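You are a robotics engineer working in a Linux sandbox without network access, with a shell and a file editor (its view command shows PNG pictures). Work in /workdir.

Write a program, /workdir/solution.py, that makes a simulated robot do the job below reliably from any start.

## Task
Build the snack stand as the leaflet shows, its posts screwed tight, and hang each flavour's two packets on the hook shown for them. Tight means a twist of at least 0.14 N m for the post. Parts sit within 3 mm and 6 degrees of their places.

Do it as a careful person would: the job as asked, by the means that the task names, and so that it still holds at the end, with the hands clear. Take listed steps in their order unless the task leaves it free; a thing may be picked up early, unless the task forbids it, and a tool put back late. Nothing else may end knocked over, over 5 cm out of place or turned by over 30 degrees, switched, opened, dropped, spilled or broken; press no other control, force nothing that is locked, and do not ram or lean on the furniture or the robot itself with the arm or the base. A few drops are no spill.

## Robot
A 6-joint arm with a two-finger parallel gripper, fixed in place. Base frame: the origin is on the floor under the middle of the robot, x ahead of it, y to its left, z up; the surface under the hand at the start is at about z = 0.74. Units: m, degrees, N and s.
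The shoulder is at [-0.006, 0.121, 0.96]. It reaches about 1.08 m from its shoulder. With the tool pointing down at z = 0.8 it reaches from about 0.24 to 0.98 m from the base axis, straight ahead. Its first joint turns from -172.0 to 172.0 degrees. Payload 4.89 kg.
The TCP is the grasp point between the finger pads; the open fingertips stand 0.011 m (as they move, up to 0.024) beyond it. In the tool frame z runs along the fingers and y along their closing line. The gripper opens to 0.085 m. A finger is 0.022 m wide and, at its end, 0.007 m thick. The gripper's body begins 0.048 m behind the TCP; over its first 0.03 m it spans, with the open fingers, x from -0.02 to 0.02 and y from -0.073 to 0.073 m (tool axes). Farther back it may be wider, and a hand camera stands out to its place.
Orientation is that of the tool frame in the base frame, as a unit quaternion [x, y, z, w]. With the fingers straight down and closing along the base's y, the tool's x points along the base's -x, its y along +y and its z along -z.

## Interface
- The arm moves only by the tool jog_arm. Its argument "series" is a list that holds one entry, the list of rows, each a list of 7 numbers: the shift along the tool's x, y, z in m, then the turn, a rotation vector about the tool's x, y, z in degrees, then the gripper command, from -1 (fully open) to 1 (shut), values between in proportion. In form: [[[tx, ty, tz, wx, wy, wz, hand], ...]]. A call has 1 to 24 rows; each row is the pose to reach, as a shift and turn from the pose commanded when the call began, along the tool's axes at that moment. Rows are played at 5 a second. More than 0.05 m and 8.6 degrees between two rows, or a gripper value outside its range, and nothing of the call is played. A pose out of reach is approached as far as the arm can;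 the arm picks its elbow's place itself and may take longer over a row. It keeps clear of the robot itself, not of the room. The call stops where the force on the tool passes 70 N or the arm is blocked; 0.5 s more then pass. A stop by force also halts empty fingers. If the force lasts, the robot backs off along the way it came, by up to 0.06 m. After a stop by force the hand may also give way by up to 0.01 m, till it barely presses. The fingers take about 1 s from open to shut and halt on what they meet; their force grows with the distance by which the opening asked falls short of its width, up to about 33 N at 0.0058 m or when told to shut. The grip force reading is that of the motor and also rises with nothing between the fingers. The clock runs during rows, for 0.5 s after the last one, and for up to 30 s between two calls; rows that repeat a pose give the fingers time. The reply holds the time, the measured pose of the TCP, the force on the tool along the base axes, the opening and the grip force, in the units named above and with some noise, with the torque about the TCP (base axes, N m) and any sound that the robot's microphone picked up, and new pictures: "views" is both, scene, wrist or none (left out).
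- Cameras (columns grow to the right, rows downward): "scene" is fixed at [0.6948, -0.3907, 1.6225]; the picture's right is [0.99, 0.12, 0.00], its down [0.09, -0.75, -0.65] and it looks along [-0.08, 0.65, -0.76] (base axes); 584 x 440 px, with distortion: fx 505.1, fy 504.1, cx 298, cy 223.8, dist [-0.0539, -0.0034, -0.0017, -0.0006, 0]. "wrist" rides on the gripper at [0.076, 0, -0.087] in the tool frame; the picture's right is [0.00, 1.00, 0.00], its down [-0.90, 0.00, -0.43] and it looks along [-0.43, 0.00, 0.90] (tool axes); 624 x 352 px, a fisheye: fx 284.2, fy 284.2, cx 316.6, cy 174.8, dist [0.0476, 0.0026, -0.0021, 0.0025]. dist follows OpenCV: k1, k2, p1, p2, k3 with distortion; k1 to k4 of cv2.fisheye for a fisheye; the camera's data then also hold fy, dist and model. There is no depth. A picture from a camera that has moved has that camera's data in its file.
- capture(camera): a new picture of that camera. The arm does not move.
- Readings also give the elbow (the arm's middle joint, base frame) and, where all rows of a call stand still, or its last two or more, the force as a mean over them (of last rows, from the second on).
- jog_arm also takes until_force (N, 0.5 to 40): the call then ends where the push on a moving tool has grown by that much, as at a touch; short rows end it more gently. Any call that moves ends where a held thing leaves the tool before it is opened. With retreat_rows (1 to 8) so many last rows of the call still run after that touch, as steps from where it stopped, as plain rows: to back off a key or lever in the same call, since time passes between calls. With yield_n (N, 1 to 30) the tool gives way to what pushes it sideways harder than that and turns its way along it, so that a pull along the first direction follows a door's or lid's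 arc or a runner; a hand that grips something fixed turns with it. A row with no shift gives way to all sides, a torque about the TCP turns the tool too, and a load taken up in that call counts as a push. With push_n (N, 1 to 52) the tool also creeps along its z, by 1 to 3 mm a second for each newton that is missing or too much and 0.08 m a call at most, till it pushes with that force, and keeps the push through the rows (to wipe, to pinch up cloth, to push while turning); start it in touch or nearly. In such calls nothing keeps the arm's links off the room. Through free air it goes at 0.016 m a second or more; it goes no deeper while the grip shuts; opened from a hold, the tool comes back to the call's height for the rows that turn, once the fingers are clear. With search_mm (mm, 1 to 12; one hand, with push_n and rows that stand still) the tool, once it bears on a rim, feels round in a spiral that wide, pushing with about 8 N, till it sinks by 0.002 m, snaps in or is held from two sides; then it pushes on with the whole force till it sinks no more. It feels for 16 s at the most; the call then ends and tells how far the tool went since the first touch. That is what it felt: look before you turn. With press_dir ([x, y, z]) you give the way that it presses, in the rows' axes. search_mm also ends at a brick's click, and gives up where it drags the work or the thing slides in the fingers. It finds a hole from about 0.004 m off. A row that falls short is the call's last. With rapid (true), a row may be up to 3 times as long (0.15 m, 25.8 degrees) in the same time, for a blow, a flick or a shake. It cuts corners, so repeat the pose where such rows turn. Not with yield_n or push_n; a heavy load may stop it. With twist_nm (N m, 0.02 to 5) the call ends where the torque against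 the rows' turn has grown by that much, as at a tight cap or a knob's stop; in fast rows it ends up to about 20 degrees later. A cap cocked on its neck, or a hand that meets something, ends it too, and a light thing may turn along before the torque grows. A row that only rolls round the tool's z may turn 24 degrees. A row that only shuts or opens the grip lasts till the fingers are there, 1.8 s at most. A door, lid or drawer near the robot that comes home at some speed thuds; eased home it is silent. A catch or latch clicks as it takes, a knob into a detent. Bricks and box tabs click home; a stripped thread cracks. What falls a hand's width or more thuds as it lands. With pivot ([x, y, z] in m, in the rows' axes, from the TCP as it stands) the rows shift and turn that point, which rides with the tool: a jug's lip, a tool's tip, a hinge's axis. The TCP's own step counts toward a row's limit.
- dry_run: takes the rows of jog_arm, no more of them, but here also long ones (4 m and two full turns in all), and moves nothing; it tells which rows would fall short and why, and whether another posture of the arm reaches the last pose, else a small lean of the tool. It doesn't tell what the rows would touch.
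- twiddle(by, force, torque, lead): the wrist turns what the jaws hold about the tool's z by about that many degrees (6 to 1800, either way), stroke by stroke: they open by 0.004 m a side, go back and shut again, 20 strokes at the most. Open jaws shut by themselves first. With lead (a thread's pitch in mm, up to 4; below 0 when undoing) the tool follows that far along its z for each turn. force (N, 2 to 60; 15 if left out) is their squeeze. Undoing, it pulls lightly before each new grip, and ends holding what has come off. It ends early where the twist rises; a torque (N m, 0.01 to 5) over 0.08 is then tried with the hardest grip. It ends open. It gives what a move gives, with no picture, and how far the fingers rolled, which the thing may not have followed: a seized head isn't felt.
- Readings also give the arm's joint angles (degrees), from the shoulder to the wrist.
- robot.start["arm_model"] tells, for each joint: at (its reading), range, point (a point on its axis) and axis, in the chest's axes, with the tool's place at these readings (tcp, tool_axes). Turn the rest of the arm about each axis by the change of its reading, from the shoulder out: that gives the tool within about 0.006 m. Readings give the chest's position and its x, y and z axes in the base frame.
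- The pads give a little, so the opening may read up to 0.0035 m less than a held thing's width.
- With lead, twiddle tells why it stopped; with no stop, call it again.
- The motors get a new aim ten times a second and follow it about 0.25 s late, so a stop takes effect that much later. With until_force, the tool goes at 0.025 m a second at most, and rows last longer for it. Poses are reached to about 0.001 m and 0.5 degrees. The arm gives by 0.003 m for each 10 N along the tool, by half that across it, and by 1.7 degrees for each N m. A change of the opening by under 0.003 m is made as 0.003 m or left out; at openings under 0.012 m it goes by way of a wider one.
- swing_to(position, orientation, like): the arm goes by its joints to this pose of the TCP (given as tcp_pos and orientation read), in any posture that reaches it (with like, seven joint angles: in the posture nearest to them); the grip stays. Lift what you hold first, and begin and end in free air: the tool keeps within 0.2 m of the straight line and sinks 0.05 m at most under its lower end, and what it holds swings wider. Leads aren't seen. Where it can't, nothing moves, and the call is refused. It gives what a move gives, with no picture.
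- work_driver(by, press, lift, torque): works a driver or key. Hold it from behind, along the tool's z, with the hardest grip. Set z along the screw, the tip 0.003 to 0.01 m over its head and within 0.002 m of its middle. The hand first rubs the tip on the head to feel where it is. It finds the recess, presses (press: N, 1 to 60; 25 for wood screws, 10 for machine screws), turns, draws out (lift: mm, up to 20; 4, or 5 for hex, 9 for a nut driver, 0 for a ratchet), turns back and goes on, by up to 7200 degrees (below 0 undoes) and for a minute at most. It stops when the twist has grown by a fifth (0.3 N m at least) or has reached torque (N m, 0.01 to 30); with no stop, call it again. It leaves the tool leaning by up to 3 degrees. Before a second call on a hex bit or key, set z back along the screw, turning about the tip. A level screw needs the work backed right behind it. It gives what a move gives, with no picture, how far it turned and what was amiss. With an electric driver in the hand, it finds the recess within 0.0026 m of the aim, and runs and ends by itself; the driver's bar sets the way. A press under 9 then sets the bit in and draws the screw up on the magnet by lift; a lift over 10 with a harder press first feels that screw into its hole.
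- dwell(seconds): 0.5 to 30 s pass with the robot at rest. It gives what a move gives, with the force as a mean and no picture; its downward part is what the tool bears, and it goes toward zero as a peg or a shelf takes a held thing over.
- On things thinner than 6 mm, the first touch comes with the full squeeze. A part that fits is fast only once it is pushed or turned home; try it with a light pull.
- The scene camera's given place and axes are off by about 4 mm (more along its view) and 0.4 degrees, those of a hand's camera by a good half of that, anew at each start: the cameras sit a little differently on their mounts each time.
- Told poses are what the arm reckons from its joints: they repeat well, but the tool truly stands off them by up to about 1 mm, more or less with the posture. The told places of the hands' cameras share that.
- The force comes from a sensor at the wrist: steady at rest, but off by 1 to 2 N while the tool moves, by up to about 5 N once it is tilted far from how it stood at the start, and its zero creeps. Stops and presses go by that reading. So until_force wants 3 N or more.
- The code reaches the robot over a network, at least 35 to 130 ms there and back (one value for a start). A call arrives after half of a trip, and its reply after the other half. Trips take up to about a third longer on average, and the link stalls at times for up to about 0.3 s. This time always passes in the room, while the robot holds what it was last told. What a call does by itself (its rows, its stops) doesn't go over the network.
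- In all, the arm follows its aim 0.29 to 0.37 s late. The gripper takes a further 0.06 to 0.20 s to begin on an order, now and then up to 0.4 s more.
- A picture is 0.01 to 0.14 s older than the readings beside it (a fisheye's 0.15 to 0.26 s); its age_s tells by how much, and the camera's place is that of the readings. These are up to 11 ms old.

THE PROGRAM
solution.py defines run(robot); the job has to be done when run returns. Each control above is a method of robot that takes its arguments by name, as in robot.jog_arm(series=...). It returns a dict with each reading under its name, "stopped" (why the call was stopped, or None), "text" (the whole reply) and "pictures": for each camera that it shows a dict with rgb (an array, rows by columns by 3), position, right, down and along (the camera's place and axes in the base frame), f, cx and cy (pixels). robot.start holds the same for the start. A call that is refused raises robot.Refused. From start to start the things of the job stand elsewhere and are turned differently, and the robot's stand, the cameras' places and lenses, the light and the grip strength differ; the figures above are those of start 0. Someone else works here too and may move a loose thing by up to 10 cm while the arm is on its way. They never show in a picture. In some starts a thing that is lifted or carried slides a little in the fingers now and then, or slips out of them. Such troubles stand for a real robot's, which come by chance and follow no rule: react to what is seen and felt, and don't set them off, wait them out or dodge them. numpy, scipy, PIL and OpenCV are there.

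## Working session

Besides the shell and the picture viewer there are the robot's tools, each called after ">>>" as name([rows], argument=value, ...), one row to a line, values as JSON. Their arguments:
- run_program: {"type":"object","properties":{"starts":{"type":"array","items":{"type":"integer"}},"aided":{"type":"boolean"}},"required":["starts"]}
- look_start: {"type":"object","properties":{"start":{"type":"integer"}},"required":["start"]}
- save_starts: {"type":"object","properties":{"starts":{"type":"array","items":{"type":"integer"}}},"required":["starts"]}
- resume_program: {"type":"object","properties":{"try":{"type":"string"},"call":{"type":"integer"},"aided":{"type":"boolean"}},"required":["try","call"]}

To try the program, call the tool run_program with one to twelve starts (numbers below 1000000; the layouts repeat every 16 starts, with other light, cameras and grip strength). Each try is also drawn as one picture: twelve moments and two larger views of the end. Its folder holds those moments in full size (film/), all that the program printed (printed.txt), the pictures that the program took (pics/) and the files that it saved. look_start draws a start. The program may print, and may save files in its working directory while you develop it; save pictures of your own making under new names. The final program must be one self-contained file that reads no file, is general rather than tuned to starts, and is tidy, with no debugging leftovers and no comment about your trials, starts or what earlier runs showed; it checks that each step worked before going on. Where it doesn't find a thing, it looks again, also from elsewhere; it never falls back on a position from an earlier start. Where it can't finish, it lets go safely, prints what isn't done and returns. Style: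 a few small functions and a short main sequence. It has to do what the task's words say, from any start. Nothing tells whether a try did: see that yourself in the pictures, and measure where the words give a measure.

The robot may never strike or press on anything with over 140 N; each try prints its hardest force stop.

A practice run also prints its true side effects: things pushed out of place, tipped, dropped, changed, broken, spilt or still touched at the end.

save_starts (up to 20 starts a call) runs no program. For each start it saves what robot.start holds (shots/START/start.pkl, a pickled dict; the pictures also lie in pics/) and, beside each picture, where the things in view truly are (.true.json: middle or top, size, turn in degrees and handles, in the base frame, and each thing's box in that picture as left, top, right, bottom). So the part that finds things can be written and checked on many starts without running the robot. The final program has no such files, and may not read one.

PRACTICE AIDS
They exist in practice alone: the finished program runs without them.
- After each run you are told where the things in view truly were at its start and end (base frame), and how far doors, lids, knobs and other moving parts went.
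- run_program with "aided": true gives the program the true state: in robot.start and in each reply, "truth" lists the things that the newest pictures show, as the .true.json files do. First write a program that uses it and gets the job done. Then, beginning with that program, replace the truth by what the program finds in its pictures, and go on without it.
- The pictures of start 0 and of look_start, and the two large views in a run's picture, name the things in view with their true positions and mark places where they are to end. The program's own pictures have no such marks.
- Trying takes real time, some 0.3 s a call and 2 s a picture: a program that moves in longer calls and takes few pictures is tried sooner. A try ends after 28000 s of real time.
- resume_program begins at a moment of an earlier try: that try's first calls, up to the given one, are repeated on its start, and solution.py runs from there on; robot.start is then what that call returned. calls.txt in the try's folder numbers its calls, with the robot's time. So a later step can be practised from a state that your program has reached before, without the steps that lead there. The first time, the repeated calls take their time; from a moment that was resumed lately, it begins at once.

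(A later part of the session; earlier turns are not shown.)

```bash
cd /workdir && cat dev/x_drag.py && wc -l src/*.py
```

```text
def _trial(robot):
    b = Bench(robot); b.survey(); rng = np.random.default_rng(int(abs(b.stand[0].point()).sum() * 1e6)); arm = b.arm
    presses0 = presses
    for kind in rng.permutation(['hook', 'hook', 'blue', 'orange', 'sign', 'rail', 'post'])[:3]:
        try:
            room = b.room()
            t, q = next((t, q) for t in b.others if t.kind == kind and is_upright(t.pose) and b.stand[0].distances(t.skin()).min() > 20 for q in sorted(grasps(kind), key=lambda q: q.cost) if q.cost < 3 and room.allows_taking(t, q))
            take(b, t, q)
            tool = b.stand[0].pose @ shift(0, -10, 0) @ turn('z', rng.choice([0, 180])) @ DOWN
            if not Posture(tool).possible: tool = tool @ turn('z', 180)
            tool = lifted(pose(tool[:3, 3]) @ twist([0, 0, 0, *(28 * unit(rng.normal(size=3) * (1, 1, 0)))]) @ pose(rotation=tool[:3, :3]), b.load(), TABLE + 0.05)
            b.travel(tool); let_go(b, 85); b.forget(t); b.review(tool[:3, 3])
            t = min((o for o in b.others if o.kind == kind), key=lambda o: gap(o.pose, tool))
            lean = rng.choice([20, 35, 45, 53, 45, 53])
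            _G['presses'] = lambda th: [p for p in presses0(th) if abs(angle(-UP, (th.pose @ p.tool)[:3, 2]) - lean) < 1]
            plan = b.room().plan_drag(t, [g for g in b.slides(t) if gap(g.way[-1], t.pose) > 70])
            drag(b, *plan) if plan else log('no drag')
        except (Trouble, StopIteration, ValueError) as e:
            log('TROUBLE', repr(e)); empty_hand(b)
_run = _trial
   91 src/a_head.py
  144 src/b_shapes.py
  253 src/c_view.py
  217 src/d_search.py
  161 src/e_arm.py
  242 src/f_plan.py
  228 src/g_bench.py
  172 src/h_hand.py
  307 src/i_job.py
 1815 total
```

```bash
cd /workdir && cat src/a_head.py src/e_arm.py src/f_plan.py
```

```text
"""Builds the snack stand: posts, rail, hooks, two rounds of packets, head sign.

Every thing is a set of coloured convex parts. The same parts are used to find it
in the hand camera's pictures, to measure it in the fingers, and to keep clear of it.
Poses are 4 x 4 matrices in metres; shapes and offsets are written in millimetres.
"""
import contextlib
import itertools
from functools import cached_property, lru_cache

import cv2
import numpy as np
from numpy.linalg import inv as inverse
from scipy.ndimage import map_coordinates
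from scipy.spatial import ConvexHull
from scipy.spatial.transform import Rotation

cv2.setNumThreads(1)

MM = 0.001
TABLE = 0.74
UP = np.array([0.0, 0.0, 1.0])
FLAVOURS = ("blue", "black", "orange")  # aloo, pudina, ratlami: left to right on the leaflet
SEATS = (-79, 0, 79)


class Trouble(Exception):
    """A step did not work out."""


class OutOfReach(Trouble):
    """The arm did not get where it was told."""


# ---------------------------------------------------------------- poses

def pose(position=(0, 0, 0), rotation=np.eye(3)):
    matrix = np.eye(4)
    matrix[:3, :3], matrix[:3, 3] = rotation, position
    return matrix


def shift(x=0, y=0, z=0):
    return pose(np.array([x, y, z]) * MM)


def turn(axis, degrees):
    c, s = np.cos(np.radians(degrees)), np.sin(np.radians(degrees))
    i, j = {"x": (1, 2), "y": (2, 0), "z": (0, 1)}[axis]
    matrix = np.eye(4)
    matrix[i, i], matrix[i, j], matrix[j, i], matrix[j, j] = c, -s, s, c
    return matrix


def twist(step):
    """The pose given by a shift in millimetres and a rotation vector in degrees."""
    return pose(np.array(step[:3]) * MM, cv2.Rodrigues(np.radians(np.array(step[3:], float)))[0])


def untwist(matrix):
    return np.r_[matrix[:3, 3] / MM, Rotation.from_matrix(matrix[:3, :3]).as_rotvec(degrees=True)]


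def carry(matrix, points):
    return points @ matrix[:3, :3].T + matrix[:3, 3]


def unit(vectors):
    return vectors / (np.linalg.norm(vectors, axis=-1, keepdims=True) + 1e-12)


def cross(a, b):
    return np.array([a[1] * b[2] - a[2] * b[1], a[2] * b[0] - a[0] * b[2], a[0] * b[1] - a[1] * b[0]])


def gap(a, b):
    """The distance between two poses in millimetres."""
    return np.linalg.norm(a[:3, 3] - b[:3, 3]) / MM


def bearing(vector):
    return np.degrees(np.arctan2(vector[1], vector[0]))


def is_upright(matrix):
    return matrix[2, 2] > 0.9


def angle(a, b):
    return np.degrees(np.arccos(np.clip(unit(a) @ unit(b), -1, 1)))



# ---------------------------------------------------------------- the arm

DOWN = turn("y", 180)
SHOULDER = np.array([0.06, 0.0, 0.96])
STRETCH, ROLL, STEEP = 0.812, 168, -0.45  # limits of the arm's length, the wrist's roll, the tool's upward part
UPPER_ARM, FOREARM, REARING = 0.425, 0.392, 112  # their lengths, and how far the upper arm may be raised backward
EYE, SIGHT = np.array([0.076, 0, -0.087]), np.array([-0.43, 0, 0.903])  # the camera's place and view on the tool
WIDE = 85  # the widest opening
PRESS = 4  # newtons, for rubbing and wiping


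class Posture:
    """How the arm stands for a pose of the tool."""

    def __init__(self, tool):
        outer = tool[:3, 3] - 0.2422 * tool[:3, 2]
        x, y, _ = outer - SHOULDER
        swing = np.arctan2(y, x) - np.arcsin(0.134 / max(np.hypot(x, y), 0.134))
        self.side = np.array([-np.sin(swing), np.cos(swing), 0])
        link = unit(cross(tool[:3, 2], self.side))
        inner = outer - 0.1 * link - 0.134 * self.side
        self.stretch = np.linalg.norm(inner - SHOULDER)
        bend = np.arccos(min((UPPER_ARM ** 2 + self.stretch ** 2 - FOREARM ** 2) / (2 * UPPER_ARM * self.stretch), 1))
        rearing = bend + np.arcsin((inner - SHOULDER)[2] / self.stretch)
        elbow = SHOULDER + UPPER_ARM * (np.cos(rearing) * cross(self.side, UP) + np.sin(rearing) * UP)
        self.joints = [outer, outer - 0.1 * link, inner, elbow]
        self.roll = np.degrees(np.arctan2(link @ tool[:3, 1], -link @ tool[:3, 0]))
        self.slant = 4 * (1 + tool[2, 2]) ** 2
        self.strain = abs(self.roll) / 1000 + self.slant
        self.possible = bool(0.25 < self.stretch < STRETCH and abs(self.roll) < ROLL and np.degrees(rearing) < REARING
                             and abs(tool[:3, 2] @ self.side) < 0.8 and tool[2, 2] < STEEP)


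def rolled(tool, roll):
    return tool @ turn("z", roll - Posture(tool).roll)


def lifted(tool, load, height):
    """The pose raised till the load's points are at that height, leaning outward where the arm is too short."""
    points = carry(tool, load)
    pivot, side = pose(points[points[:, 2].argmin()]), Posture(tool).side
    for lean in range(45):
        high = pivot @ twist([0, 0, 0, *(-lean * side)]) @ inverse(pivot) @ tool
        high[2, 3] += max(height - carry(high, load)[:, 2].min(), 0)
        if Posture(high).stretch < STRETCH:
            break
    return high


def ascent(tool, load, height):
    """Poses straight up from this one till the load is at that height."""
    lowest = carry(tool, load)[:, 2].min()
    levels = np.linspace(lowest, height, max(int((height - lowest) / 0.04) + 2, 0))
    return [tool] + [lifted(tool, load, level) for level in levels[1:]]


def crossing(start, end):
    """Poses from one place to another that go round the base and keep the wrist's roll within its range."""
    ends = np.array([[*tool[:3, 3], *tool[:3, 2], Posture(tool).roll, np.hypot(*tool[:2, 3])] for tool in (start, end)])
    change = ends[1] - ends[0]
    turning = np.hypot(abs(change[6]) + abs(bearing(start[:3, 3]) - bearing(end[:3, 3])), angle(*ends[:, 3:6]))
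    for values in np.linspace(*ends, int(max(np.linalg.norm(change[:3]) / 0.042, turning / 6)) + 2):
        values[:2] *= max(min(values[7], 0.55) / np.hypot(*values[:2]), 1)
        z = unit(values[3:6])
        y = unit(cross(z, (1, 0, 0)))
        yield rolled(pose(values[:3], np.c_[cross(y, z), y, z]), values[6])


class Arm:
    """Moves the robot and keeps track of the pose and opening that it was told."""

    def __init__(self, robot):
        self.robot, self.reply, self.opening = robot, robot.start, WIDE
        self.aim = self.tool
        self.carried = None  # the width of what is being carried

    @property
    def tool(self):
        return tool_pose(self.reply)

    @property
    def width(self):
        return self.reply["gripper_width"] / MM

    def grips(self, width):
        """Whether the fingers press on something that wide."""
        return max(width - 9, width / 2) < self.width < width + 2 and self.reply["gripper_force"] > 0.8

    def jog(self, poses, views="none", **guard):
        """One call; gives the reason if it ended early."""
        steps = [untwist(inverse(self.aim) @ tool) for tool in poses]
        rows = [[*map(float, step * (MM, MM, MM, 1, 1, 1)), 1 - 2 * self.opening / WIDE] for step in steps]
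        try:
            self.reply = self.robot.jog_arm(series=[rows], views=views, **guard)
        except self.robot.Refused as refusal:
            raise Trouble(refusal) from refusal
        stopped = self.reply["stopped"] or ""
        free = not stopped and "push_n" not in guard
        short = free and gap(self.tool, poses[-1]) > 12
        self.aim = poses[-1] if free and not short and "out of reach" not in self.reply["text"] else self.tool
        if self.carried and not self.grips(self.carried):
            raise Trouble("the thing has slipped out of the fingers")
        if short:
            raise OutOfReach("the arm fell short")
        return stopped

    def follow(self, poses, stride=45, **guard):
        """Goes through the poses in strides of so many millimetres; tells whether a touch ended it."""
        rows = []
        for start, end in zip([self.aim, *poses], poses):
            step = untwist(inverse(start) @ end)
            effort = max(np.linalg.norm(step[:3]) / stride, np.linalg.norm(step[3:]) / 6.5)
            rows += [start @ twist(step * share) for share in np.linspace(0, 1, int(effort + 1.999))[1:]]
        for first in range(0, len(rows), 22):
            stopped = self.jog(rows[first:first + 22], **guard)
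            if "left the tool" in stopped:  # a soft thing that gives may read so too; jog checks the grip
                steps = [np.linalg.norm(untwist(inverse(self.aim) @ row)) for row in rows[first:first + 22]]
                return self.follow(rows[first + np.argmin(steps) + 1:], stride, **guard)
            if stopped and guard:
                return True
            if stopped:
                raise Trouble(stopped)
        return False

    def settle(self, tool):
        """Goes to a pose nearby and allows for what the readings show to be left."""
        self.follow([tool], stride=15)
        self.jog([tool] * 2)
        self.aim = self.aim @ twist(untwist(inverse(self.aim) @ self.tool) * 0.7)

    def rub(self, sweep):
        """Slides to and fro by a vector while pressing lightly."""
        shares = np.interp(np.arange(1, 25), (0, 6, 18, 24), (0, 1, -1, 0))
        self.jog([pose(share * sweep) @ self.aim for share in shares], push_n=PRESS, yield_n=PRESS)

    def wipe(self, vector):
        """Comes down on what is under the fingers and slides by a vector while pressing on it lightly."""
        press = max(PRESS + self.reply["contact_force"][2], 1)  # the sensor's zero moves as the tool leans
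        self.follow([shift(z=-10) @ self.aim], stride=2.5, until_force=3)
        calls = int(np.linalg.norm(vector) / 0.06) + 1
        for _ in range(calls):
            self.jog([pose(share * vector / calls) @ self.aim for share in np.linspace(0, 1, 24)],
                     push_n=press, yield_n=10, press_dir=(-self.aim[2, :3]).tolist())

    def grip(self, opening):
        self.opening, self.carried = opening, None
        for _ in range(4):
            if not self.jog([self.aim] * 3):
                break

    def picture(self):
        self.jog([self.aim] * 2, views="wrist")
        return self.reply

    def tighten(self):
        """Screws down what is between the fingers; tells whether it came tight."""
        self.reply = self.robot.twiddle(by=1800, lead=1.25, torque=0.2, force=20)
        self.aim, self.opening = self.tool, round(self.width)
        return "rose to the torque" in self.reply["text"]


# ---------------------------------------------------------------- planning

# The camera, the housing opposite it and the wrist, in the tool's frame.
BULK = [box(None, (30, 97), (-16, 16), (-122, -76)), box(None, (-58, -30), (-25, 25), (-135, -74)),
        rod(None, (0, 0, -72), (0, 0, -300), 84)]
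MARGINS = {"leaflet": 20, "rail": 0.2, **dict.fromkeys((*FLAT, "sign"), 0.5)}
ROAM = 0.38  # the hand strays no farther from the way to the foot or a board: walls may be near
DETOUR = 6  # what it costs to set a thing down and take it again
ROUGH = 20  # a grasp that costs this much only serves to set a thing down another way


@lru_cache(None)
def hand_corners(opening):
    return np.concatenate([part.corners for part in hand_parts(opening) + BULK])


class Grasp:
    """A way to hold a thing: the fingertips go bite millimetres past a point on it, turned and tilted."""

    def __init__(self, kind, point, yaw, tilt, width, bite, cost, roll=0):
        self.kind, self.width, self.cost = kind, width, cost
        self.closing = width - 7.5 if kind in FLAVOURS and width > 6 else 0
        self.opening, self.release = width + (10 if width > 50 else 16), max(width + 8, 14)
        tip = fingertip(self.closing or width)
        self.tool = shift(*point) @ turn("z", yaw) @ turn("y", tilt) @ DOWN @ turn("z", roll) @ shift(z=bite - tip)
        if kind in FLAVOURS and abs(unit(carry(self.tool, EYE) - HOLE * MM * UP)[1]) < 0.4:
            self.cost += ROUGH  # seen edge on, the hole cannot be measured

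    @cached_property
    def back(self):
        """The step back along the fingers that takes them clear of the thing."""
        points = Thing(self.kind, inverse(self.tool)).skin() / MM
        return shift(z=points[abs(points[:, 0]) < 14, 2].min() - fingertip(self.opening) - 14)

    @cached_property
    def clean(self):
        """Whether the hand touches the thing only with its pads."""
        thing, parts = Thing(self.kind, inverse(self.tool)), hand_parts(self.width + 2) + BULK
        hand = Thing("hand", pose(), parts)
        return min(hand.distances(thing.skin()).min(), thing.distances(hand_corners(self.width + 2)).min()) > 0.3


def packet_grasps(kind):
    from_top = [Grasp(kind, (0, y, 96), yaw, tilt, 58, 8, abs(tilt) / 10 + abs(y) / 10)
                for y, yaw, tilt in grid((0, -3, 3), (90, 270), (0, -15, 15, -30, 30, -45, 45))]
    by_seal = [Grasp(kind, (0, 0, 98), yaw, tilt, 2, 8, 10 + abs(tilt) / 10)
               for yaw, tilt in grid((0, 180), (0, -20, 20, -40, 40))]
    from_face = []
    leans = (-70, -53, -47, -40, -25, 0, 20, 30, 40, 50, 60, 70)
    for z, yaw, side, lean, depth in grid((7, 14, 28, 45, 62, 76), (90, 270), (-1, 1), leans, (7, 4)):
        sine, cosine = np.sin(np.radians(lean)), np.cos(np.radians(lean))
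        bite = (depth - 11 * abs(sine)) / cosine  # the pads' leading corners go that deep past the middle
        point = (0, 0, z + bite * sine - 11 * cosine * np.sign(lean))
        from_face.append(Grasp(kind, point, yaw, side * (90 - lean), 58, bite, 12 - depth + abs(z - 45) / 15))
    return from_top + by_seal + from_face


# For things that have fallen over, as (points, yaws, tilts, width, bites, rolls).
# The rail is stood up by its middle pips, the sign by a socket.
ALL_ROUND = range(-165, 181, 15)
PINCHES = {
    "post": [([(0, 0, 122)], range(0, 360, 30), (-90, -55, -45, 45, 55, 90), 25, (3, 5, 9), 0),
             (grid(0, 0, (20, 55, 90)), (0, 180), (-130, -110, -90, -70, -50, 50, 70, 90, 110, 130), 16, (0, 4), 0)],
    "hook": [(grid(0, 0, (10, 14)), (0, 180), range(-90, 91, 15), 5, (-2, -0.5, 2, 4, 7), 0),
             (grid(0, (0, -3), (-6, 0)), (90, 270), ALL_ROUND, 18, (-2, 1, 4, 7), 0)],
    "rail": [([(0, -y * 5.1, 30.2)], 90 * y, 62, 29, 0, 0) for y in (-1, 1)]
    + [(grid((-40, 40), 0, 10), 90, (-90, 90), 20, 5, (-90, 90))],
    "sign": [(grid(ENDS, 0, 5.6), (90, 270), 62, 17, (1, 2.5), 0),
             (grid((-50, 0, 50), 0, 46.5), 90, (-90, 90), 53, 1, (-90, 90))],
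    **dict.fromkeys(FLAVOURS, [(grid((-12, 12), 0, 32), (0, 180), ALL_ROUND, 17, (6, 12), 0)]),
}


@lru_cache(None)
def grasps(kind):
    rough = [Grasp(kind, point, yaw, tilt, width, bite, ROUGH + (12 - bite) / 3, roll)
             for points, yaws, tilts, width, bites, rolls in PINCHES[kind] for point in points
             for yaw, tilt, bite, roll in grid(yaws, tilts, bites, rolls)]
    if kind == "post":
        usual = [Grasp(kind, (0, 0, 122), yaw, tilt, 25, 13, abs(tilt) / 10)
                 for yaw, tilt in grid(range(0, 360, 30), (0, -10, 10, -20, 20, -30, 30, -45, 45))]
    elif kind == "hook":
        usual = [Grasp(kind, (0, 0, 10), yaw, tilt, 18 if yaw % 180 else 5, 4, abs(tilt) / 10 + yaw % 180 / 60)
                 for yaw, tilt in grid((0, 90, 180, 270), (0, -15, 15))]
    elif kind in ("rail", "sign"):
        height, width, bite = (10, 6, 5) if kind == "rail" else (58, 4, 12)
        usual = [Grasp(kind, (x if yaw else -x, 0, height), yaw, tilt, width, bite, abs(tilt) / 10 + (50 - x) / 25)
                 for x, yaw, tilt in grid((50, 0, -50), (0, 180), (0, -15, 15, -30, 30))]
    else:
        usual = packet_grasps(kind)
    return usual + [grasp for grasp in rough if grasp.clean]


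# Where each thing may be pressed on to drag it.
PRESSED = {"post": grid(0, 0, (30, 75, 122)), "hook": grid(0, 0, (-10, 0)) + grid(0, (-35, -65), -11),
           "rail": grid(range(-100, 101, 50), 0, 10), "sign": grid(range(-100, 101, 50), 0, (28, 66)),
           **dict.fromkeys(FLAVOURS, grid((-18, 0, 18), 0, (8, 38, 66)))}


class Press:
    """The shut fingertips just over a point of a thing, to drag it out from where no grasp fits."""

    width = closing = opening = release = 0
    back = shift(z=-130)

    def __init__(self, thing, point, yaw, lean):
        tool = turn("z", yaw) @ turn("y", lean) @ DOWN
        corner = carry(tool, np.array([-11 * np.sign(lean), 0, fingertip(0)]) * MM)
        self.tool = inverse(thing.pose) @ pose(point + 4 * MM * UP - corner) @ tool
        self.cost = abs(lean) / 20 + 40 * np.linalg.norm((point - thing.centre())[:2])


def presses(thing):
    skin, found = thing.skin(), []
    for point in (thing.point(*point) for point in PRESSED[thing.kind]):
        point[2] = skin[np.linalg.norm((skin - point)[:, :2], axis=1) < 11 * MM, 2].max()
        found += [Press(thing, point, *turns) for turns in grid(range(0, 360, 20), (0, 20, -32, 35, 45, 53))]
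    return sorted(found, key=lambda press: press.cost)


class Goal:
    """Where a thing is to go: its poses on the way in, from a look at a distance to its rest, on a base."""

    def __init__(self, way, base=None, seat=None, cost=0):
        self.way, self.base, self.seat, self.cost = way, base, seat, cost

    def poses(self):
        return [self.base.pose @ step for step in self.way] if self.base else self.way


class Room:
    """Tells where the hand and the arm may go among the things."""

    def __init__(self, stand, others, ceiling, spare=0):
        self.stand, self.others, self.things, self.ceiling = stand, others, stand + others, ceiling
        self.margins = [(-1 if thing.kind in FLAVOURS and thing in stand else MARGINS.get(thing.kind, 1.5))
                        + spare * (thing.kind not in FLAT) for thing in self.things]
        self.skins = [thing.skin() for thing in self.things]
        self.bounds = [(skin.min(0) - 0.08, skin.max(0) + 0.08) for skin in self.skins]
        self.ways = np.concatenate([np.linspace((0, 0), thing.pose[:2, 3], 8)
                                    for thing in self.things if thing.kind in FLAT])

    def stray(self, points):
        return np.linalg.norm(points[:, None, :2] - self.ways, axis=2).min(1).max()

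    def reaches(self, point):
        return self.stray(point[None]) < ROAM - 0.06 and np.hypot(*point[:2]) > 0.35

    def allows(self, tool, opening, apart_from=None):
        posture, corners = Posture(tool), carry(tool, hand_corners(opening))
        arm = np.concatenate([np.linspace(*link, n) for link, n in zip(itertools.pairwise(posture.joints), (3, 3, 8))])
        hand, both = Thing("hand", tool, hand_parts(opening) + BULK), np.r_[corners, arm]
        if (not posture.possible or corners[:, 2].min() < TABLE or arm[:, 2].min() < TABLE + 0.09
                or self.stray(corners) > ROAM or self.stray(arm[:6]) > ROAM - 0.05):
            return False
        for thing, margin, skin, (low, high) in zip(self.things, self.margins, self.skins, self.bounds):
            if thing is not apart_from and (both.max(0) > low).all() and (both.min(0) < high).all():
                gaps = (hand.distances(skin).min(), thing.distances(corners).min(),
                        np.linalg.norm(skin[::3, None] - arm, axis=2).min() / MM - 72)
                if min(gaps) < margin:
                    return False
        return True

    def allows_leaving(self, tool, grasp, opening, apart_from=None):
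        """Whether the open hand can draw back from this pose and rise."""
        way = [tool, tool @ twist(untwist(grasp.back) / 2), tool @ grasp.back]
        return (all(self.allows(step, opening, apart_from) for step in way)
                and all(self.allows(step, opening, apart_from)
                        for step in ascent(way[-1], hand_corners(opening), self.ceiling)[1:]))

    def covers(self, thing):
        """Whether the rail, or what hangs on it, is above the thing."""
        skin = thing.skin()[::3]
        roofs = [roof[roof[:, 2] > skin[:, 2].max() + 0.02][::3] for other, roof in zip(self.stand, self.skins)
                 if other.kind != "post"]
        return any((np.linalg.norm(roof[:, None, :2] - skin[:, :2], axis=2) < 6 * MM).any() for roof in roofs)

    def allows_taking(self, thing, grasp):
        tool, closed = thing.pose @ grasp.tool, round(grasp.closing or grasp.width)
        return (all(self.allows(shift(z=z) @ tool, closed, thing) for z in (0, 30))
                and self.allows_leaving(tool, grasp, grasp.opening))

    def allows_putting(self, thing, grasp, goal, held):
        """held is the tool's pose in the thing's frame."""
        tools = [step @ held for step in goal.poses()]
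        swept = np.concatenate([Thing(thing.kind, step).skin() for step in goal.poses()[:2]])
        return (all(Posture(tool).possible for tool in tools)
                and all(other.distances(swept).min() > 3 for other in self.others if other is not thing)
                and all(self.allows(tool, round(grasp.closing or grasp.width), thing) for tool in tools[::-1])
                and self.allows_leaving(tools[-1], grasp, grasp.release, thing))

    def would_allow(self, thing, place, choice):
        """Whether the thing could be taken with one of these grasps if it were at that place."""
        laid = Thing(thing.kind, place)
        room = Room(self.stand, [laid if other is thing else other for other in self.others], self.ceiling)
        return not room.covers(laid) and any(room.allows_taking(laid, grasp) for grasp in choice)

    def is_handy(self, thing, goal):
        """Whether the thing, once at this goal, could be taken plainly or, if it lies, so as to be stood up."""
        place, steep = goal.poses()[-1], STEEP if thing.kind in ("rail", "sign") else -0.6
        return self.would_allow(thing, place, (grasp for grasp in grasps(thing.kind) if (
            grasp.cost < DETOUR / 2 if is_upright(place) else grasp.tool[2, 2] < steep)))

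    def allows_sliding(self, thing, goal):
        swept = np.concatenate([Thing(thing.kind, shift(z=5) @ step).skin()[::3] for step in goal.way])
        return all(other.distances(swept).min() > 2 for other in self.things if other is not thing)

    def plan_drag(self, thing, goals):
        """The thing, a press and a goal that work together; best a goal where it can be taken."""
        starts = (press for press in presses(thing) if self.allows_leaving(thing.pose @ press.tool, press, 0))
        starts, fair = list(itertools.islice(starts, 25)), None
        for goal in (goal for goal in goals if self.allows_sliding(thing, goal)):
            fitting = (press for press in starts if self.allows_leaving(goal.way[-1] @ press.tool, press, 0, thing)
                       and all(self.allows(step @ press.tool, 0, thing) for step in goal.way))
            if press := next(fitting, None):
                fair = fair or (thing, press, goal)
                if self.would_allow(thing, goal.way[-1], grasps(thing.kind)):
                    return thing, press, goal
        return fair

    def plan(self, choices, limit=np.inf):
        """The cheapest thing, grasp and goal that work together, out of (thing, goals) pairs."""
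        options = []
        for thing, goals in (choice for choice in choices if not self.covers(choice[0])):
            ends = [(goal, goal.poses()[-1]) for goal in goals]
            for grasp in grasps(thing.kind):
                taking = Posture(thing.pose @ grasp.tool)
                for goal, end in ends if taking.possible and grasp.cost < limit else ():
                    if end[2] @ grasp.tool[:, 2] < STEEP and not (goal.seat and grasp.cost >= ROUGH):
                        putting = Posture(end @ grasp.tool)
                        cost = (grasp.cost + goal.cost + taking.strain + putting.strain
                                + abs(taking.roll - putting.roll) / 1000 + 10 * putting.slant * bool(goal.seat))
                        options += [(cost, thing, grasp, goal)] * (putting.possible and bool(cost < limit))
        allows_taking, is_handy = lru_cache(None)(self.allows_taking), lru_cache(None)(self.is_handy)
        wary = Room(self.stand, self.others, self.ceiling, spare=6)
        for _, thing, grasp, goal in sorted(options, key=lambda option: option[0]):
            if (allows_taking(thing, grasp) and (goal.seat or is_handy(thing, goal))
                    and (self if goal.seat else wary).allows_putting(thing, grasp, goal, grasp.tool)):
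                return thing, grasp, goal
        return None
```

```bash
cd /workdir && cat src/g_bench.py src/h_hand.py
```

```text
# ---------------------------------------------------------------- keeping track of the things

COUNTS = {**dict.fromkeys(FIXTURES, 1), "post": 2, "rail": 1, "sign": 1, "hook": 3, **dict.fromkeys(FLAVOURS, 2)}
# Where the camera looks from, as (yaw, pitch, distance): on a tour, round a place, and close to one thing.
TOUR = {"hook board": [(-20, 0, 0.37), (40, -10, 0.35)],
        "foot": [(110, 0, 0.36), (10, 20, 0.4), (0, -15, 0.33), (-110, 0, 0.36)],
        "packet board": [(-90, 0, 0.42), (-30, 10, 0.42), (30, 0, 0.42), (90, 0, 0.42)]}
ROUND = [(-100, 0, 0.38), (-45, 15, 0.38), (0, -15, 0.38), (45, 15, 0.38), (100, 0, 0.38)]
CLOSE = [(120, 5, 0.26), (40, 10, 0.26), (0, -20, 0.23), (-40, 10, 0.26), (-120, 5, 0.26)]
# How things may be set down on the table, as (cost, turn): upright, or lying on the way there.
# The raised sign leaves space for the fingers that hold it by a socket.
PARKED = {
    "post": [(0, shift()), (10, turn("y", -87.7))],
    "rail": [(0, shift()), (10, turn("x", 90)), (10, turn("x", -90))],
    "sign": [(0, shift()), (5, shift(z=5.5)), (10, turn("x", 97)), (10, turn("x", -97))],
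    "hook": [(0, turn("x", 7)), (10, turn("x", -90)), (10, turn("y", 90)), (10, turn("y", -90))],
    **dict.fromkeys(FLAVOURS, [(0, shift())] + [(10, turn("x", side) @ shift(z=-54)) for side in (-90, 90)]),
}


class Bench:
    """The things on the table as last seen, and the hand that moves among them."""

    def __init__(self, robot):
        self.arm, self.lens = Arm(robot), Lens()
        self.stand, self.others = [], []  # the stand begins with its foot
        self.table = None  # a chart of the whole table
        self.target = None  # the thing that was handled or inspected last
        self.grasp = self.hold = None  # hold is the tool's pose in the target's frame while it is held

    @property
    def things(self):
        return self.stand + self.others

    def missing(self):
        counts = {kind: count - sum(thing.kind == kind for thing in self.things) for kind, count in COUNTS.items()}
        return {kind: count for kind, count in counts.items() if count > 0}

    def forget(self, thing):
        self.others = [other for other in self.others if other is not thing]

    def ceiling(self):
        """The height above which everything but the leaflet is cleared."""
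        crowned = any(thing.kind == "sign" and thing.point()[2] > TABLE + 0.1 for thing in self.things)
        return TABLE + (0.26 if crowned else 0.205)

    def room(self, *more, without=()):
        return Room(self.stand, [thing for thing in (*self.others, *more) if thing not in without], self.ceiling())

    def load(self):
        """Points of the hand and of what it holds, in the tool's frame."""
        held = [carry(inverse(self.hold), part.corners) for part in self.target.parts] if self.arm.carried else []
        return np.concatenate([hand_corners(self.arm.opening), *held])

    def rise(self):
        """Goes up above everything; where the arm gets in its own way, with the hand set steeper."""
        arm = self.arm
        try:
            arm.follow(ascent(arm.aim, self.load(), self.ceiling()), stride=30)
        except OutOfReach:
            steeper = arm.aim @ twist([0, 0, 0, *(20 * cross(arm.aim[2, :3], UP))])
            arm.follow(ascent(steeper, self.load(), self.ceiling()), stride=30)

    def travel(self, tool, opening=None, descend=True):
        """Goes up, across above everything, and down to the pose."""
        self.rise()
        self.arm.opening = opening or self.arm.opening
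        load, height = self.load(), self.ceiling()
        down = ascent(lifted(tool, load, 0), load, height)[::-1]
        self.arm.follow([lifted(step, load, height) for step in crossing(self.arm.aim, down[0])])
        if descend:
            self.arm.follow(down, stride=30)

    def look(self):
        return View(self.arm.picture(), self.lens)

    def view(self, point, yaw, pitch, distance, room=None):
        """A picture of a point, toward the bearing yaw as far as there is space; from low down only in a room."""
        aside, corners, space = (yaw - bearing(point) + 180) % 360 - 180, hand_corners(WIDE), self.stand and self.room()
        inward = (self.stand[0].point() - point) * (1, 1, 0) if space else 0
        for pull, share in grid((0, 0.15, 0.3, 0.6, 1), (1, 0.75, 0.5, 0.25, 0)):
            tool = turn("z", bearing(point) + share * aside) @ DOWN @ turn("y", -pitch)
            tool[:3, 3] = point + pull * inward - tool[:3, :3] @ (EYE + distance * SIGHT)
            tool = lifted(rolled(tool, np.clip(Posture(tool).roll, -150, 150)), corners, TABLE + 0.13)
            way = ascent(tool, corners, self.ceiling())
            if not space or space.allows(way[-1], WIDE):
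                break
        self.travel(tool, WIDE, descend=room and all(room.allows(step, WIDE) for step in way))
        return self.look()

    def views(self, point, stations, turned=0, room=None):
        return [self.view(point, bearing(point) + yaw + turned, *rest, room) for yaw, *rest in stations]

    def tour(self, turned=0):
        return [view for kind, stations in TOUR.items() for thing in self.things if thing.kind == kind
                for view in self.views(thing.point(z=25), stations, turned)]

    def chart(self, views, centre, half):
        return Chart(views, centre, half, [thing for thing in self.things if thing.kind not in FLAT])

    def survey(self):
        """Finds the foot and the boards from high up, then everything from nearer by."""
        views = []
        for radius, pitch, yaws in ((0.75, 5, (60, 20, -20)), (0.62, -10, (-35, 0, 35, 68))):
            self.stand = []
            views += [self.view(carry(turn("z", yaw), np.array([radius, 0, TABLE])), yaw, pitch, 0.58) for yaw in yaws]
            self.lens.balance(views)
            chart = Chart(views, (0.3, 0), 1.0)
            self.stand = find("foot", 1, chart, [])
            self.others = [thing for kind in BOARDS for thing in find(kind, 1, chart, self.stand)]
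            if len(self.things) == 3:
                break
        if not self.stand:
            raise Trouble("the foot is nowhere to be seen")
        views = self.tour()
        self.lens.balance(views)
        calibrate(self.lens, self.stand[0], views)
        self.others, self.target, self.table = [], self.stand[0], Chart(views, self.stand[0].point(), 0.62)
        for kind, count in COUNTS.items():
            self.others += find(kind, count, self.table, self.things)
        self.locate_stand(self.table)
        if self.missing():
            self.search(self.chart(views, self.stand[0].point(), 0.62))

    def search(self, chart):
        """Looks closely at what in a chart may be the missing things, and adopts the likeliest."""
        for kind, count in self.missing().items():
            if kind in FIXTURES:
                self.others += find(kind, count, Chart(chart.views, self.stand[0].point(), 0.7), self.things)
                continue
            trials = []
            for guess in find_anyhow(kind, count + 2, chart, self.things):
                if sum(share > SURE for share, _ in trials) < count and self.room().reaches(guess.centre()):
                    views = self.views(guess.centre(), CLOSE, room=self.room(guess))
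                    near = self.chart(views, guess.centre(), np.ptp(guess.skin(), axis=0).max() / 2 + 0.06)
                    known = self.things + [thing for share, thing in trials if share > SURE]
                    trials += [(thing.share, thing) for thing in find_anyhow(kind, 1, near, known)]
            self.others += best_of(trials, count, self.things)

    def move_stand(self, place):
        step = place @ inverse(self.stand[0].pose)
        for thing in self.stand:
            thing.pose = step @ thing.pose

    def align_stand(self, views, spreads=(3, 3, 0, 0, 0, 1)):
        """Corrects the stand's place by its foot, posts and rail, and tells what share of them was found."""
        frame = [thing for thing in self.stand if thing.kind in ("foot", "post", "rail")]
        twins = [Thing(thing.kind, thing.pose) for thing in frame]
        share = measure(twins, views, [thing for thing in self.things if thing not in frame], spreads)
        if share > GONE:
            self.move_stand(twins[0].pose)
        return share

    def locate_stand(self, chart):
        """Sets the stand, with all that is on it, where and which way round it fits best."""
        known, trials = self.stand[0].pose, []
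        for place in [known] + [foot.pose for _, foot in itertools.islice(guesses(chart, "foot"), 1)]:
            for yaw in (0, 180):
                self.move_stand(place @ turn("z", yaw))
                trials.append((np.nan_to_num(self.align_stand(chart.views, LEVEL)), self.stand[0].pose))
        share, place = max(trials, key=lambda trial: trial[0])
        self.move_stand(place if share > GONE else known)
        if not share > GONE:
            raise Trouble("the stand is nowhere to be seen")

    def is_gone(self, thing, views):
        """Whether the views should show the thing where it was, and do not; follows it if it was only nudged."""
        scene, twin = [other for other in self.things[1:] if other is not thing], Thing(thing.kind, thing.pose)
        share = measure([Thing(thing.kind, thing.pose)], views, scene, (1, 1, 1, 1, 1, 1), reaches=(3, 2))
        nudged = fit(twin, views, scene, LEVEL if thing.kind in FIXTURES else LOOSE) > max(share + 0.1, 0.6)
        if nudged and not overlaps(twin, [other for other in scene if other.kind == thing.kind]):
            thing.pose = twin.pose
            return False
        return share < GONE

    def review(self, place=None, turned=0):
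        """Looks round a place, or over the whole table, for whatever is no longer where it was."""
        if place is None:
            centre, half, views = self.stand[0].point(), 0.62, self.tour(turned)
        else:
            centre, half = np.r_[place[:2], TABLE + 0.02], 0.3
            views = self.views(centre, ROUND, turned)
        if np.linalg.norm(self.stand[0].point() - centre) < 0.25:
            self.locate_stand(Chart(views, self.stand[0].point(), 0.3))
        self.others = [thing for thing in self.others if not self.is_gone(thing, views)]
        self.search(self.chart(views, centre, half))

    def bare_table(self, thing, shunned=()):
        """For each cell of the table's chart, how far the top is bare round it but for this thing."""
        bare = (cv2.blur(self.table.level("table", 0), (5, 5)) > 130).astype(np.uint8)
        for other in self.things:
            if other is not thing:
                cells = cv2.convexHull(self.table.cells(other.skin())[:, ::-1].copy())
                cv2.fillConvexPoly(bare, cells, 0)
                cv2.polylines(bare, [cells], True, 0, 40 if other in shunned else 16 if other.kind == "foot" else 1)
        return cv2.distanceTransform(bare, cv2.DIST_L2, 5) * Chart.CELL

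    def parkings(self, thing, shunned=()):
        """Goals on the bare table, well within reach and away from the stand and the shunned things."""
        gaps, goals = self.bare_table(thing, shunned), []
        spots = self.table.origin + np.argwhere(gaps[::4, ::4, None] > 0.012) * 4 * Chart.CELL
        spots = spots[abs(np.linalg.norm(spots[:, :2], axis=1) - 0.68) < 0.22]
        degrees, apart = (10, 0.04) if thing.kind in ("rail", "sign") else (30, 0.12)  # long things fit in few places
        for (cost, rest), yaw in itertools.product(PARKED[thing.kind], range(0, 360, degrees)):
            turned = turn("z", yaw) @ shift(z=-(Thing(thing.kind, pose()).skin() @ rest[2, :3]).min() / MM) @ rest
            room = gaps[tuple(self.table.cells(spots[:, None] + Thing(thing.kind, turned).skin()[::7]).T)].min(0)
            costs = np.linalg.norm(spots - self.stand[0].point(), axis=1) + 30 * np.maximum(0.05 - room, 0)
            free = room > 0.012
            while free.any():
                best = np.argmin(np.where(free, costs, np.inf))
                way = [pose(spots[best] + z * MM * UP) @ turned for z in (50, 8, 0)]
                goals.append(Goal(way, cost=DETOUR + cost + costs[best]))
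                free &= np.linalg.norm(spots - spots[best], axis=1) > apart
        return goals

    def slides(self, thing):
        """Goals that a thing may be dragged to without leaving the table, those in the open first."""
        gaps, goals = self.bare_table(thing), []
        for length, yaw in grid((45, 75, 120, 180), range(0, 360, 20)):
            step = turn("z", yaw)[:3, 0] * length * MM
            room = gaps[tuple(self.table.cells(np.r_[[thing.centre()], thing.skin()] + step).T)]
            under = np.r_[(thing.centre() + step)[:2], TABLE + 6 * MM][None]
            if room[0] > 0.02 or any(flat.distances(under) < 0 for flat in self.things if flat.kind in FLAT):
                way = [pose(step * way / length) @ thing.pose for way in range(15, length + 1, 15)]
                goals.append(Goal(way, cost=length / 100 + 60 * np.maximum(0.05 - room, 0).mean()))
        return sorted(goals, key=lambda goal: goal.cost)


# ---------------------------------------------------------------- handling

# Offsets in millimetres to try in turn, when setting a thing on from above and when threading a packet.
NUDGES = [(0, 0), (0, 1), (0, -1), (1.5, 0), (-1.5, 0), (1.5, 2), (-1.5, -2), (-1.5, 2), (1.5, -2)]
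THREADINGS = [(0, 0, 0), (0, 0, -2.5), (0, 0, 2.5), (2.5, 0, -1), (-2.5, 0, -1), (0, 0, -5)]
SWINGS = (0, -15, 15, -35, 35, -55, 55, -75, 75, -100, 100)  # degrees that a packet may have swung in the fingers
# How far from its place a thing may be, in millimetres, and yet be on its way in rather than caught.
SLACK = {"post": 5.5, "rail": 29, "sign": 10.5, "hook": 8.5, **dict.fromkeys(FLAVOURS, 10)}


def reach_for(bench, thing, grasp):
    """Brings the open fingers round a thing, after seeing that it is still there."""
    arm, twin = bench.arm, Thing(thing.kind, thing.pose)
    bench.target, bench.grasp = thing, grasp
    bench.travel(thing.pose @ grasp.tool @ grasp.back, grasp.opening)
    views, scene = [bench.look()], [other for other in bench.things[1:] if other is not thing]
    if thing in bench.stand:
        if bench.align_stand(views, LEVEL) < GONE:
            raise Trouble("the stand is not where it was")
    elif measure([twin], views, scene, (8, 8, 0.3, 0.5, 0.5, 8)) > (GONE / 2 if thing.share > SURE else GONE):
        thing.pose = twin.pose
    else:
        bench.forget(thing)
        raise Trouble(f"the {thing.kind} is not where it was")
    thing.set_on_table()
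    tool = thing.pose @ grasp.tool
    arm.settle(tool @ grasp.back)
    if arm.follow([tool], stride=4, until_force=4):
        if gap(arm.tool, tool) > 2:
            let_go(bench, grasp.opening)
            raise Trouble(f"the fingers met something at the {thing.kind}")
        arm.follow([shift(z=1.5) @ arm.aim])


def let_go(bench, opening):
    """Opens the fingers and draws them back."""
    bench.hold = None
    bench.arm.grip(opening)
    bench.arm.follow([bench.arm.aim @ bench.grasp.back], stride=10)


def take(bench, thing, grasp):
    arm = bench.arm
    reach_for(bench, thing, grasp)
    x, _, z = carry(inverse(thing.pose @ grasp.tool), arm.tool[:3, 3]) / MM
    arm.grip(grasp.closing)
    if not arm.grips(grasp.width):
        let_go(bench, grasp.opening)
        bench.forget(thing)
        raise Trouble(f"the fingers did not close on the {thing.kind}")
    bench.hold, thing.share = grasp.tool @ shift(x, 0, z), 0
    if arm.follow([shift(z=30) @ arm.aim], stride=4, until_force=15):
        raise Trouble(f"the {thing.kind} is caught")
    arm.carried = grasp.width


def measure_held(bench, view):
    """Sees how far the thing has slid down between the pads and how far it has swung; tells whether it is seen."""
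    thing, tool, soft = bench.target, view.hand.pose, bench.grasp.closing > 0
    frame = tool @ turn("y", np.degrees(np.arctan2(-tool[2, 0], -tool[2, 2]))) @ shift(z=15)
    spreads = (0.5, 0.3, 4, 0.5, 8, 2) if soft else (0.3, 0.3, 3, 0.3, 2 if bench.grasp.cost >= ROUGH else 0.2, 0.1)
    scene, trials = [other for other in bench.things if other is not thing], []
    held, parts = inverse(frame) @ tool @ inverse(bench.hold), soft and squeezed(thing.kind, round(bench.arm.width))
    for slide, swing in grid((0, 6), SWINGS) if soft else grid((0, 4), 0):
        twin = Thing(thing.kind, frame @ shift(z=slide) @ turn("y", swing) @ held, parts)
        share = np.nan_to_num(measure([twin], [view], scene, spreads, frame, (10, 6, 4, 3) if soft else (6, 4, 2, 2)))
        trials.append((share - slide / 60 - min(abs(swing), 35) / 250, twin.pose))
    share, where = max(trials, key=lambda trial: trial[0])
    if share > GONE / 2:
        bench.hold = inverse(where) @ tool
    thing.pose = tool @ inverse(bench.hold)
    return share > GONE / 2 or not soft


def take_aim(bench, goal):
    """Measures the held thing and its goal in one picture."""
    view = bench.look()
    measure_held(bench, view)
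    swung = angle(bench.hold[:3, 2], bench.grasp.tool[:3, 2]) > 5
    if swung and not bench.room().allows_putting(bench.target, bench.grasp, goal, bench.hold):
        raise Trouble(f"the {bench.target.kind} has swung in the fingers")
    if goal.base and bench.align_stand([view]) < GONE / 2:
        raise Trouble("the stand is not where it was")
    if goal.base and goal.base.kind == "hook":
        measure([goal.base], [view], bench.things, (0.5, 0.3, 0.3, 0.5, 0.3, 3), goal.base.pose)


def shortfall(bench, goal):
    """How far the held thing is from its rest, in millimetres along the goal's axes."""
    return carry(inverse(goal.poses()[-1]), (bench.arm.tool @ inverse(bench.hold))[:3, 3]) / MM


def touch_down(bench, goal):
    bench.arm.follow([shift(z=-4 - shortfall(bench, goal)[2]) @ bench.arm.aim], stride=2.5, until_force=4)


def saddle(bench, goal):
    """Rubs a hook across the rail till its legs slip over, then along it till it drops between the pips."""
    along, across, _ = goal.poses()[-1][:3, :3].T * MM
    for sweep, height in [(2.5 * across, SLACK["hook"])] * 3 + [(4 * along, 2)]:
        if height < shortfall(bench, goal)[2] < (30 if height > 2 else SLACK["hook"]):
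            bench.arm.rub(sweep)
            touch_down(bench, goal)


def has_gone_in(bench, goal):
    """Looks whether the held thing is as good as in its place."""
    thing, rest = bench.target, goal.poses()[-1]
    mark = shift(z=HOLE if thing.kind in FLAVOURS else 0)
    return (measure_held(bench, bench.look()) and gap(thing.pose @ mark, rest @ mark) < SLACK[thing.kind]
            and angle(thing.pose[:3, 2], rest[:3, 2]) < 20)


def put(bench, goal):
    """Feels the held thing into its place, trying again a little aside if it catches, and lets go."""
    arm, thing = bench.arm, bench.target
    hanging = goal.base and thing.kind in FLAVOURS
    force = 15 if goal.base and thing.kind in ("rail", "sign") else 4  # on two pins, pushing on sets a thing straight
    bench.travel(goal.poses()[0] @ bench.hold)
    for nudge in THREADINGS if hanging else NUDGES:
        take_aim(bench, goal)
        way = [step @ shift(*nudge) @ bench.hold for step in goal.poses()]
        arm.settle(way[1])
        arm.follow(way[2:] if hanging else [shift(z=-4) @ way[-1]], stride=2.5, until_force=force)
        if goal.base and thing.kind == "hook":
            saddle(bench, goal)
        if not goal.base or has_gone_in(bench, goal):
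            break
        arm.follow([step for step in way[::-1] if gap(step, way[-1]) > gap(arm.tool, way[-1])], stride=6)
    else:
        raise Trouble(f"the {thing.kind} does not go in")
    thing.pose = goal.poses()[-1]
    thing.set_on_table(within=8)
    let_go(bench, bench.grasp.release)


def drag(bench, thing, press, goal):
    """Slides a thing toward a goal under the fingertips, then looks where it got to."""
    step = goal.way[-1][:3, 3] - thing.point()
    reach_for(bench, thing, press)
    bench.arm.wipe(step)
    thing.pose = pose(step) @ thing.pose
    bench.arm.follow([shift(z=5) @ bench.arm.aim @ press.back], stride=10)
    bench.forget(thing)
    bench.review(thing.centre())


def set_down(bench):
    """Lowers whatever is in the fingers till it bears, and lets go."""
    arm = bench.arm
    arm.grip(bench.grasp.closing)
    if arm.grips(max(arm.width, 2)):
        depth = carry(arm.aim, hand_corners(round(arm.width)))[:, 2].min() - TABLE
        with contextlib.suppress(Trouble):
            arm.follow([pose(-depth * UP) @ arm.aim], stride=4, until_force=3)
    bench.target.pose = arm.tool @ inverse(bench.hold)
    bench.forget(bench.target)
    let_go(bench, bench.grasp.opening)


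def empty_hand(bench):
    """Parks what is still safely held, or else lets go where the hand is."""
    arm, thing = bench.arm, bench.target
    if arm.carried and arm.grips(arm.carried):
        room, goals = bench.room(), sorted(bench.parkings(thing), key=lambda goal: goal.cost)
        goal = next((goal for goal in goals if room.allows_putting(thing, bench.grasp, goal, bench.hold)), None)
        if goal:
            put(bench, goal)
    if bench.hold is not None:
        set_down(bench)
```

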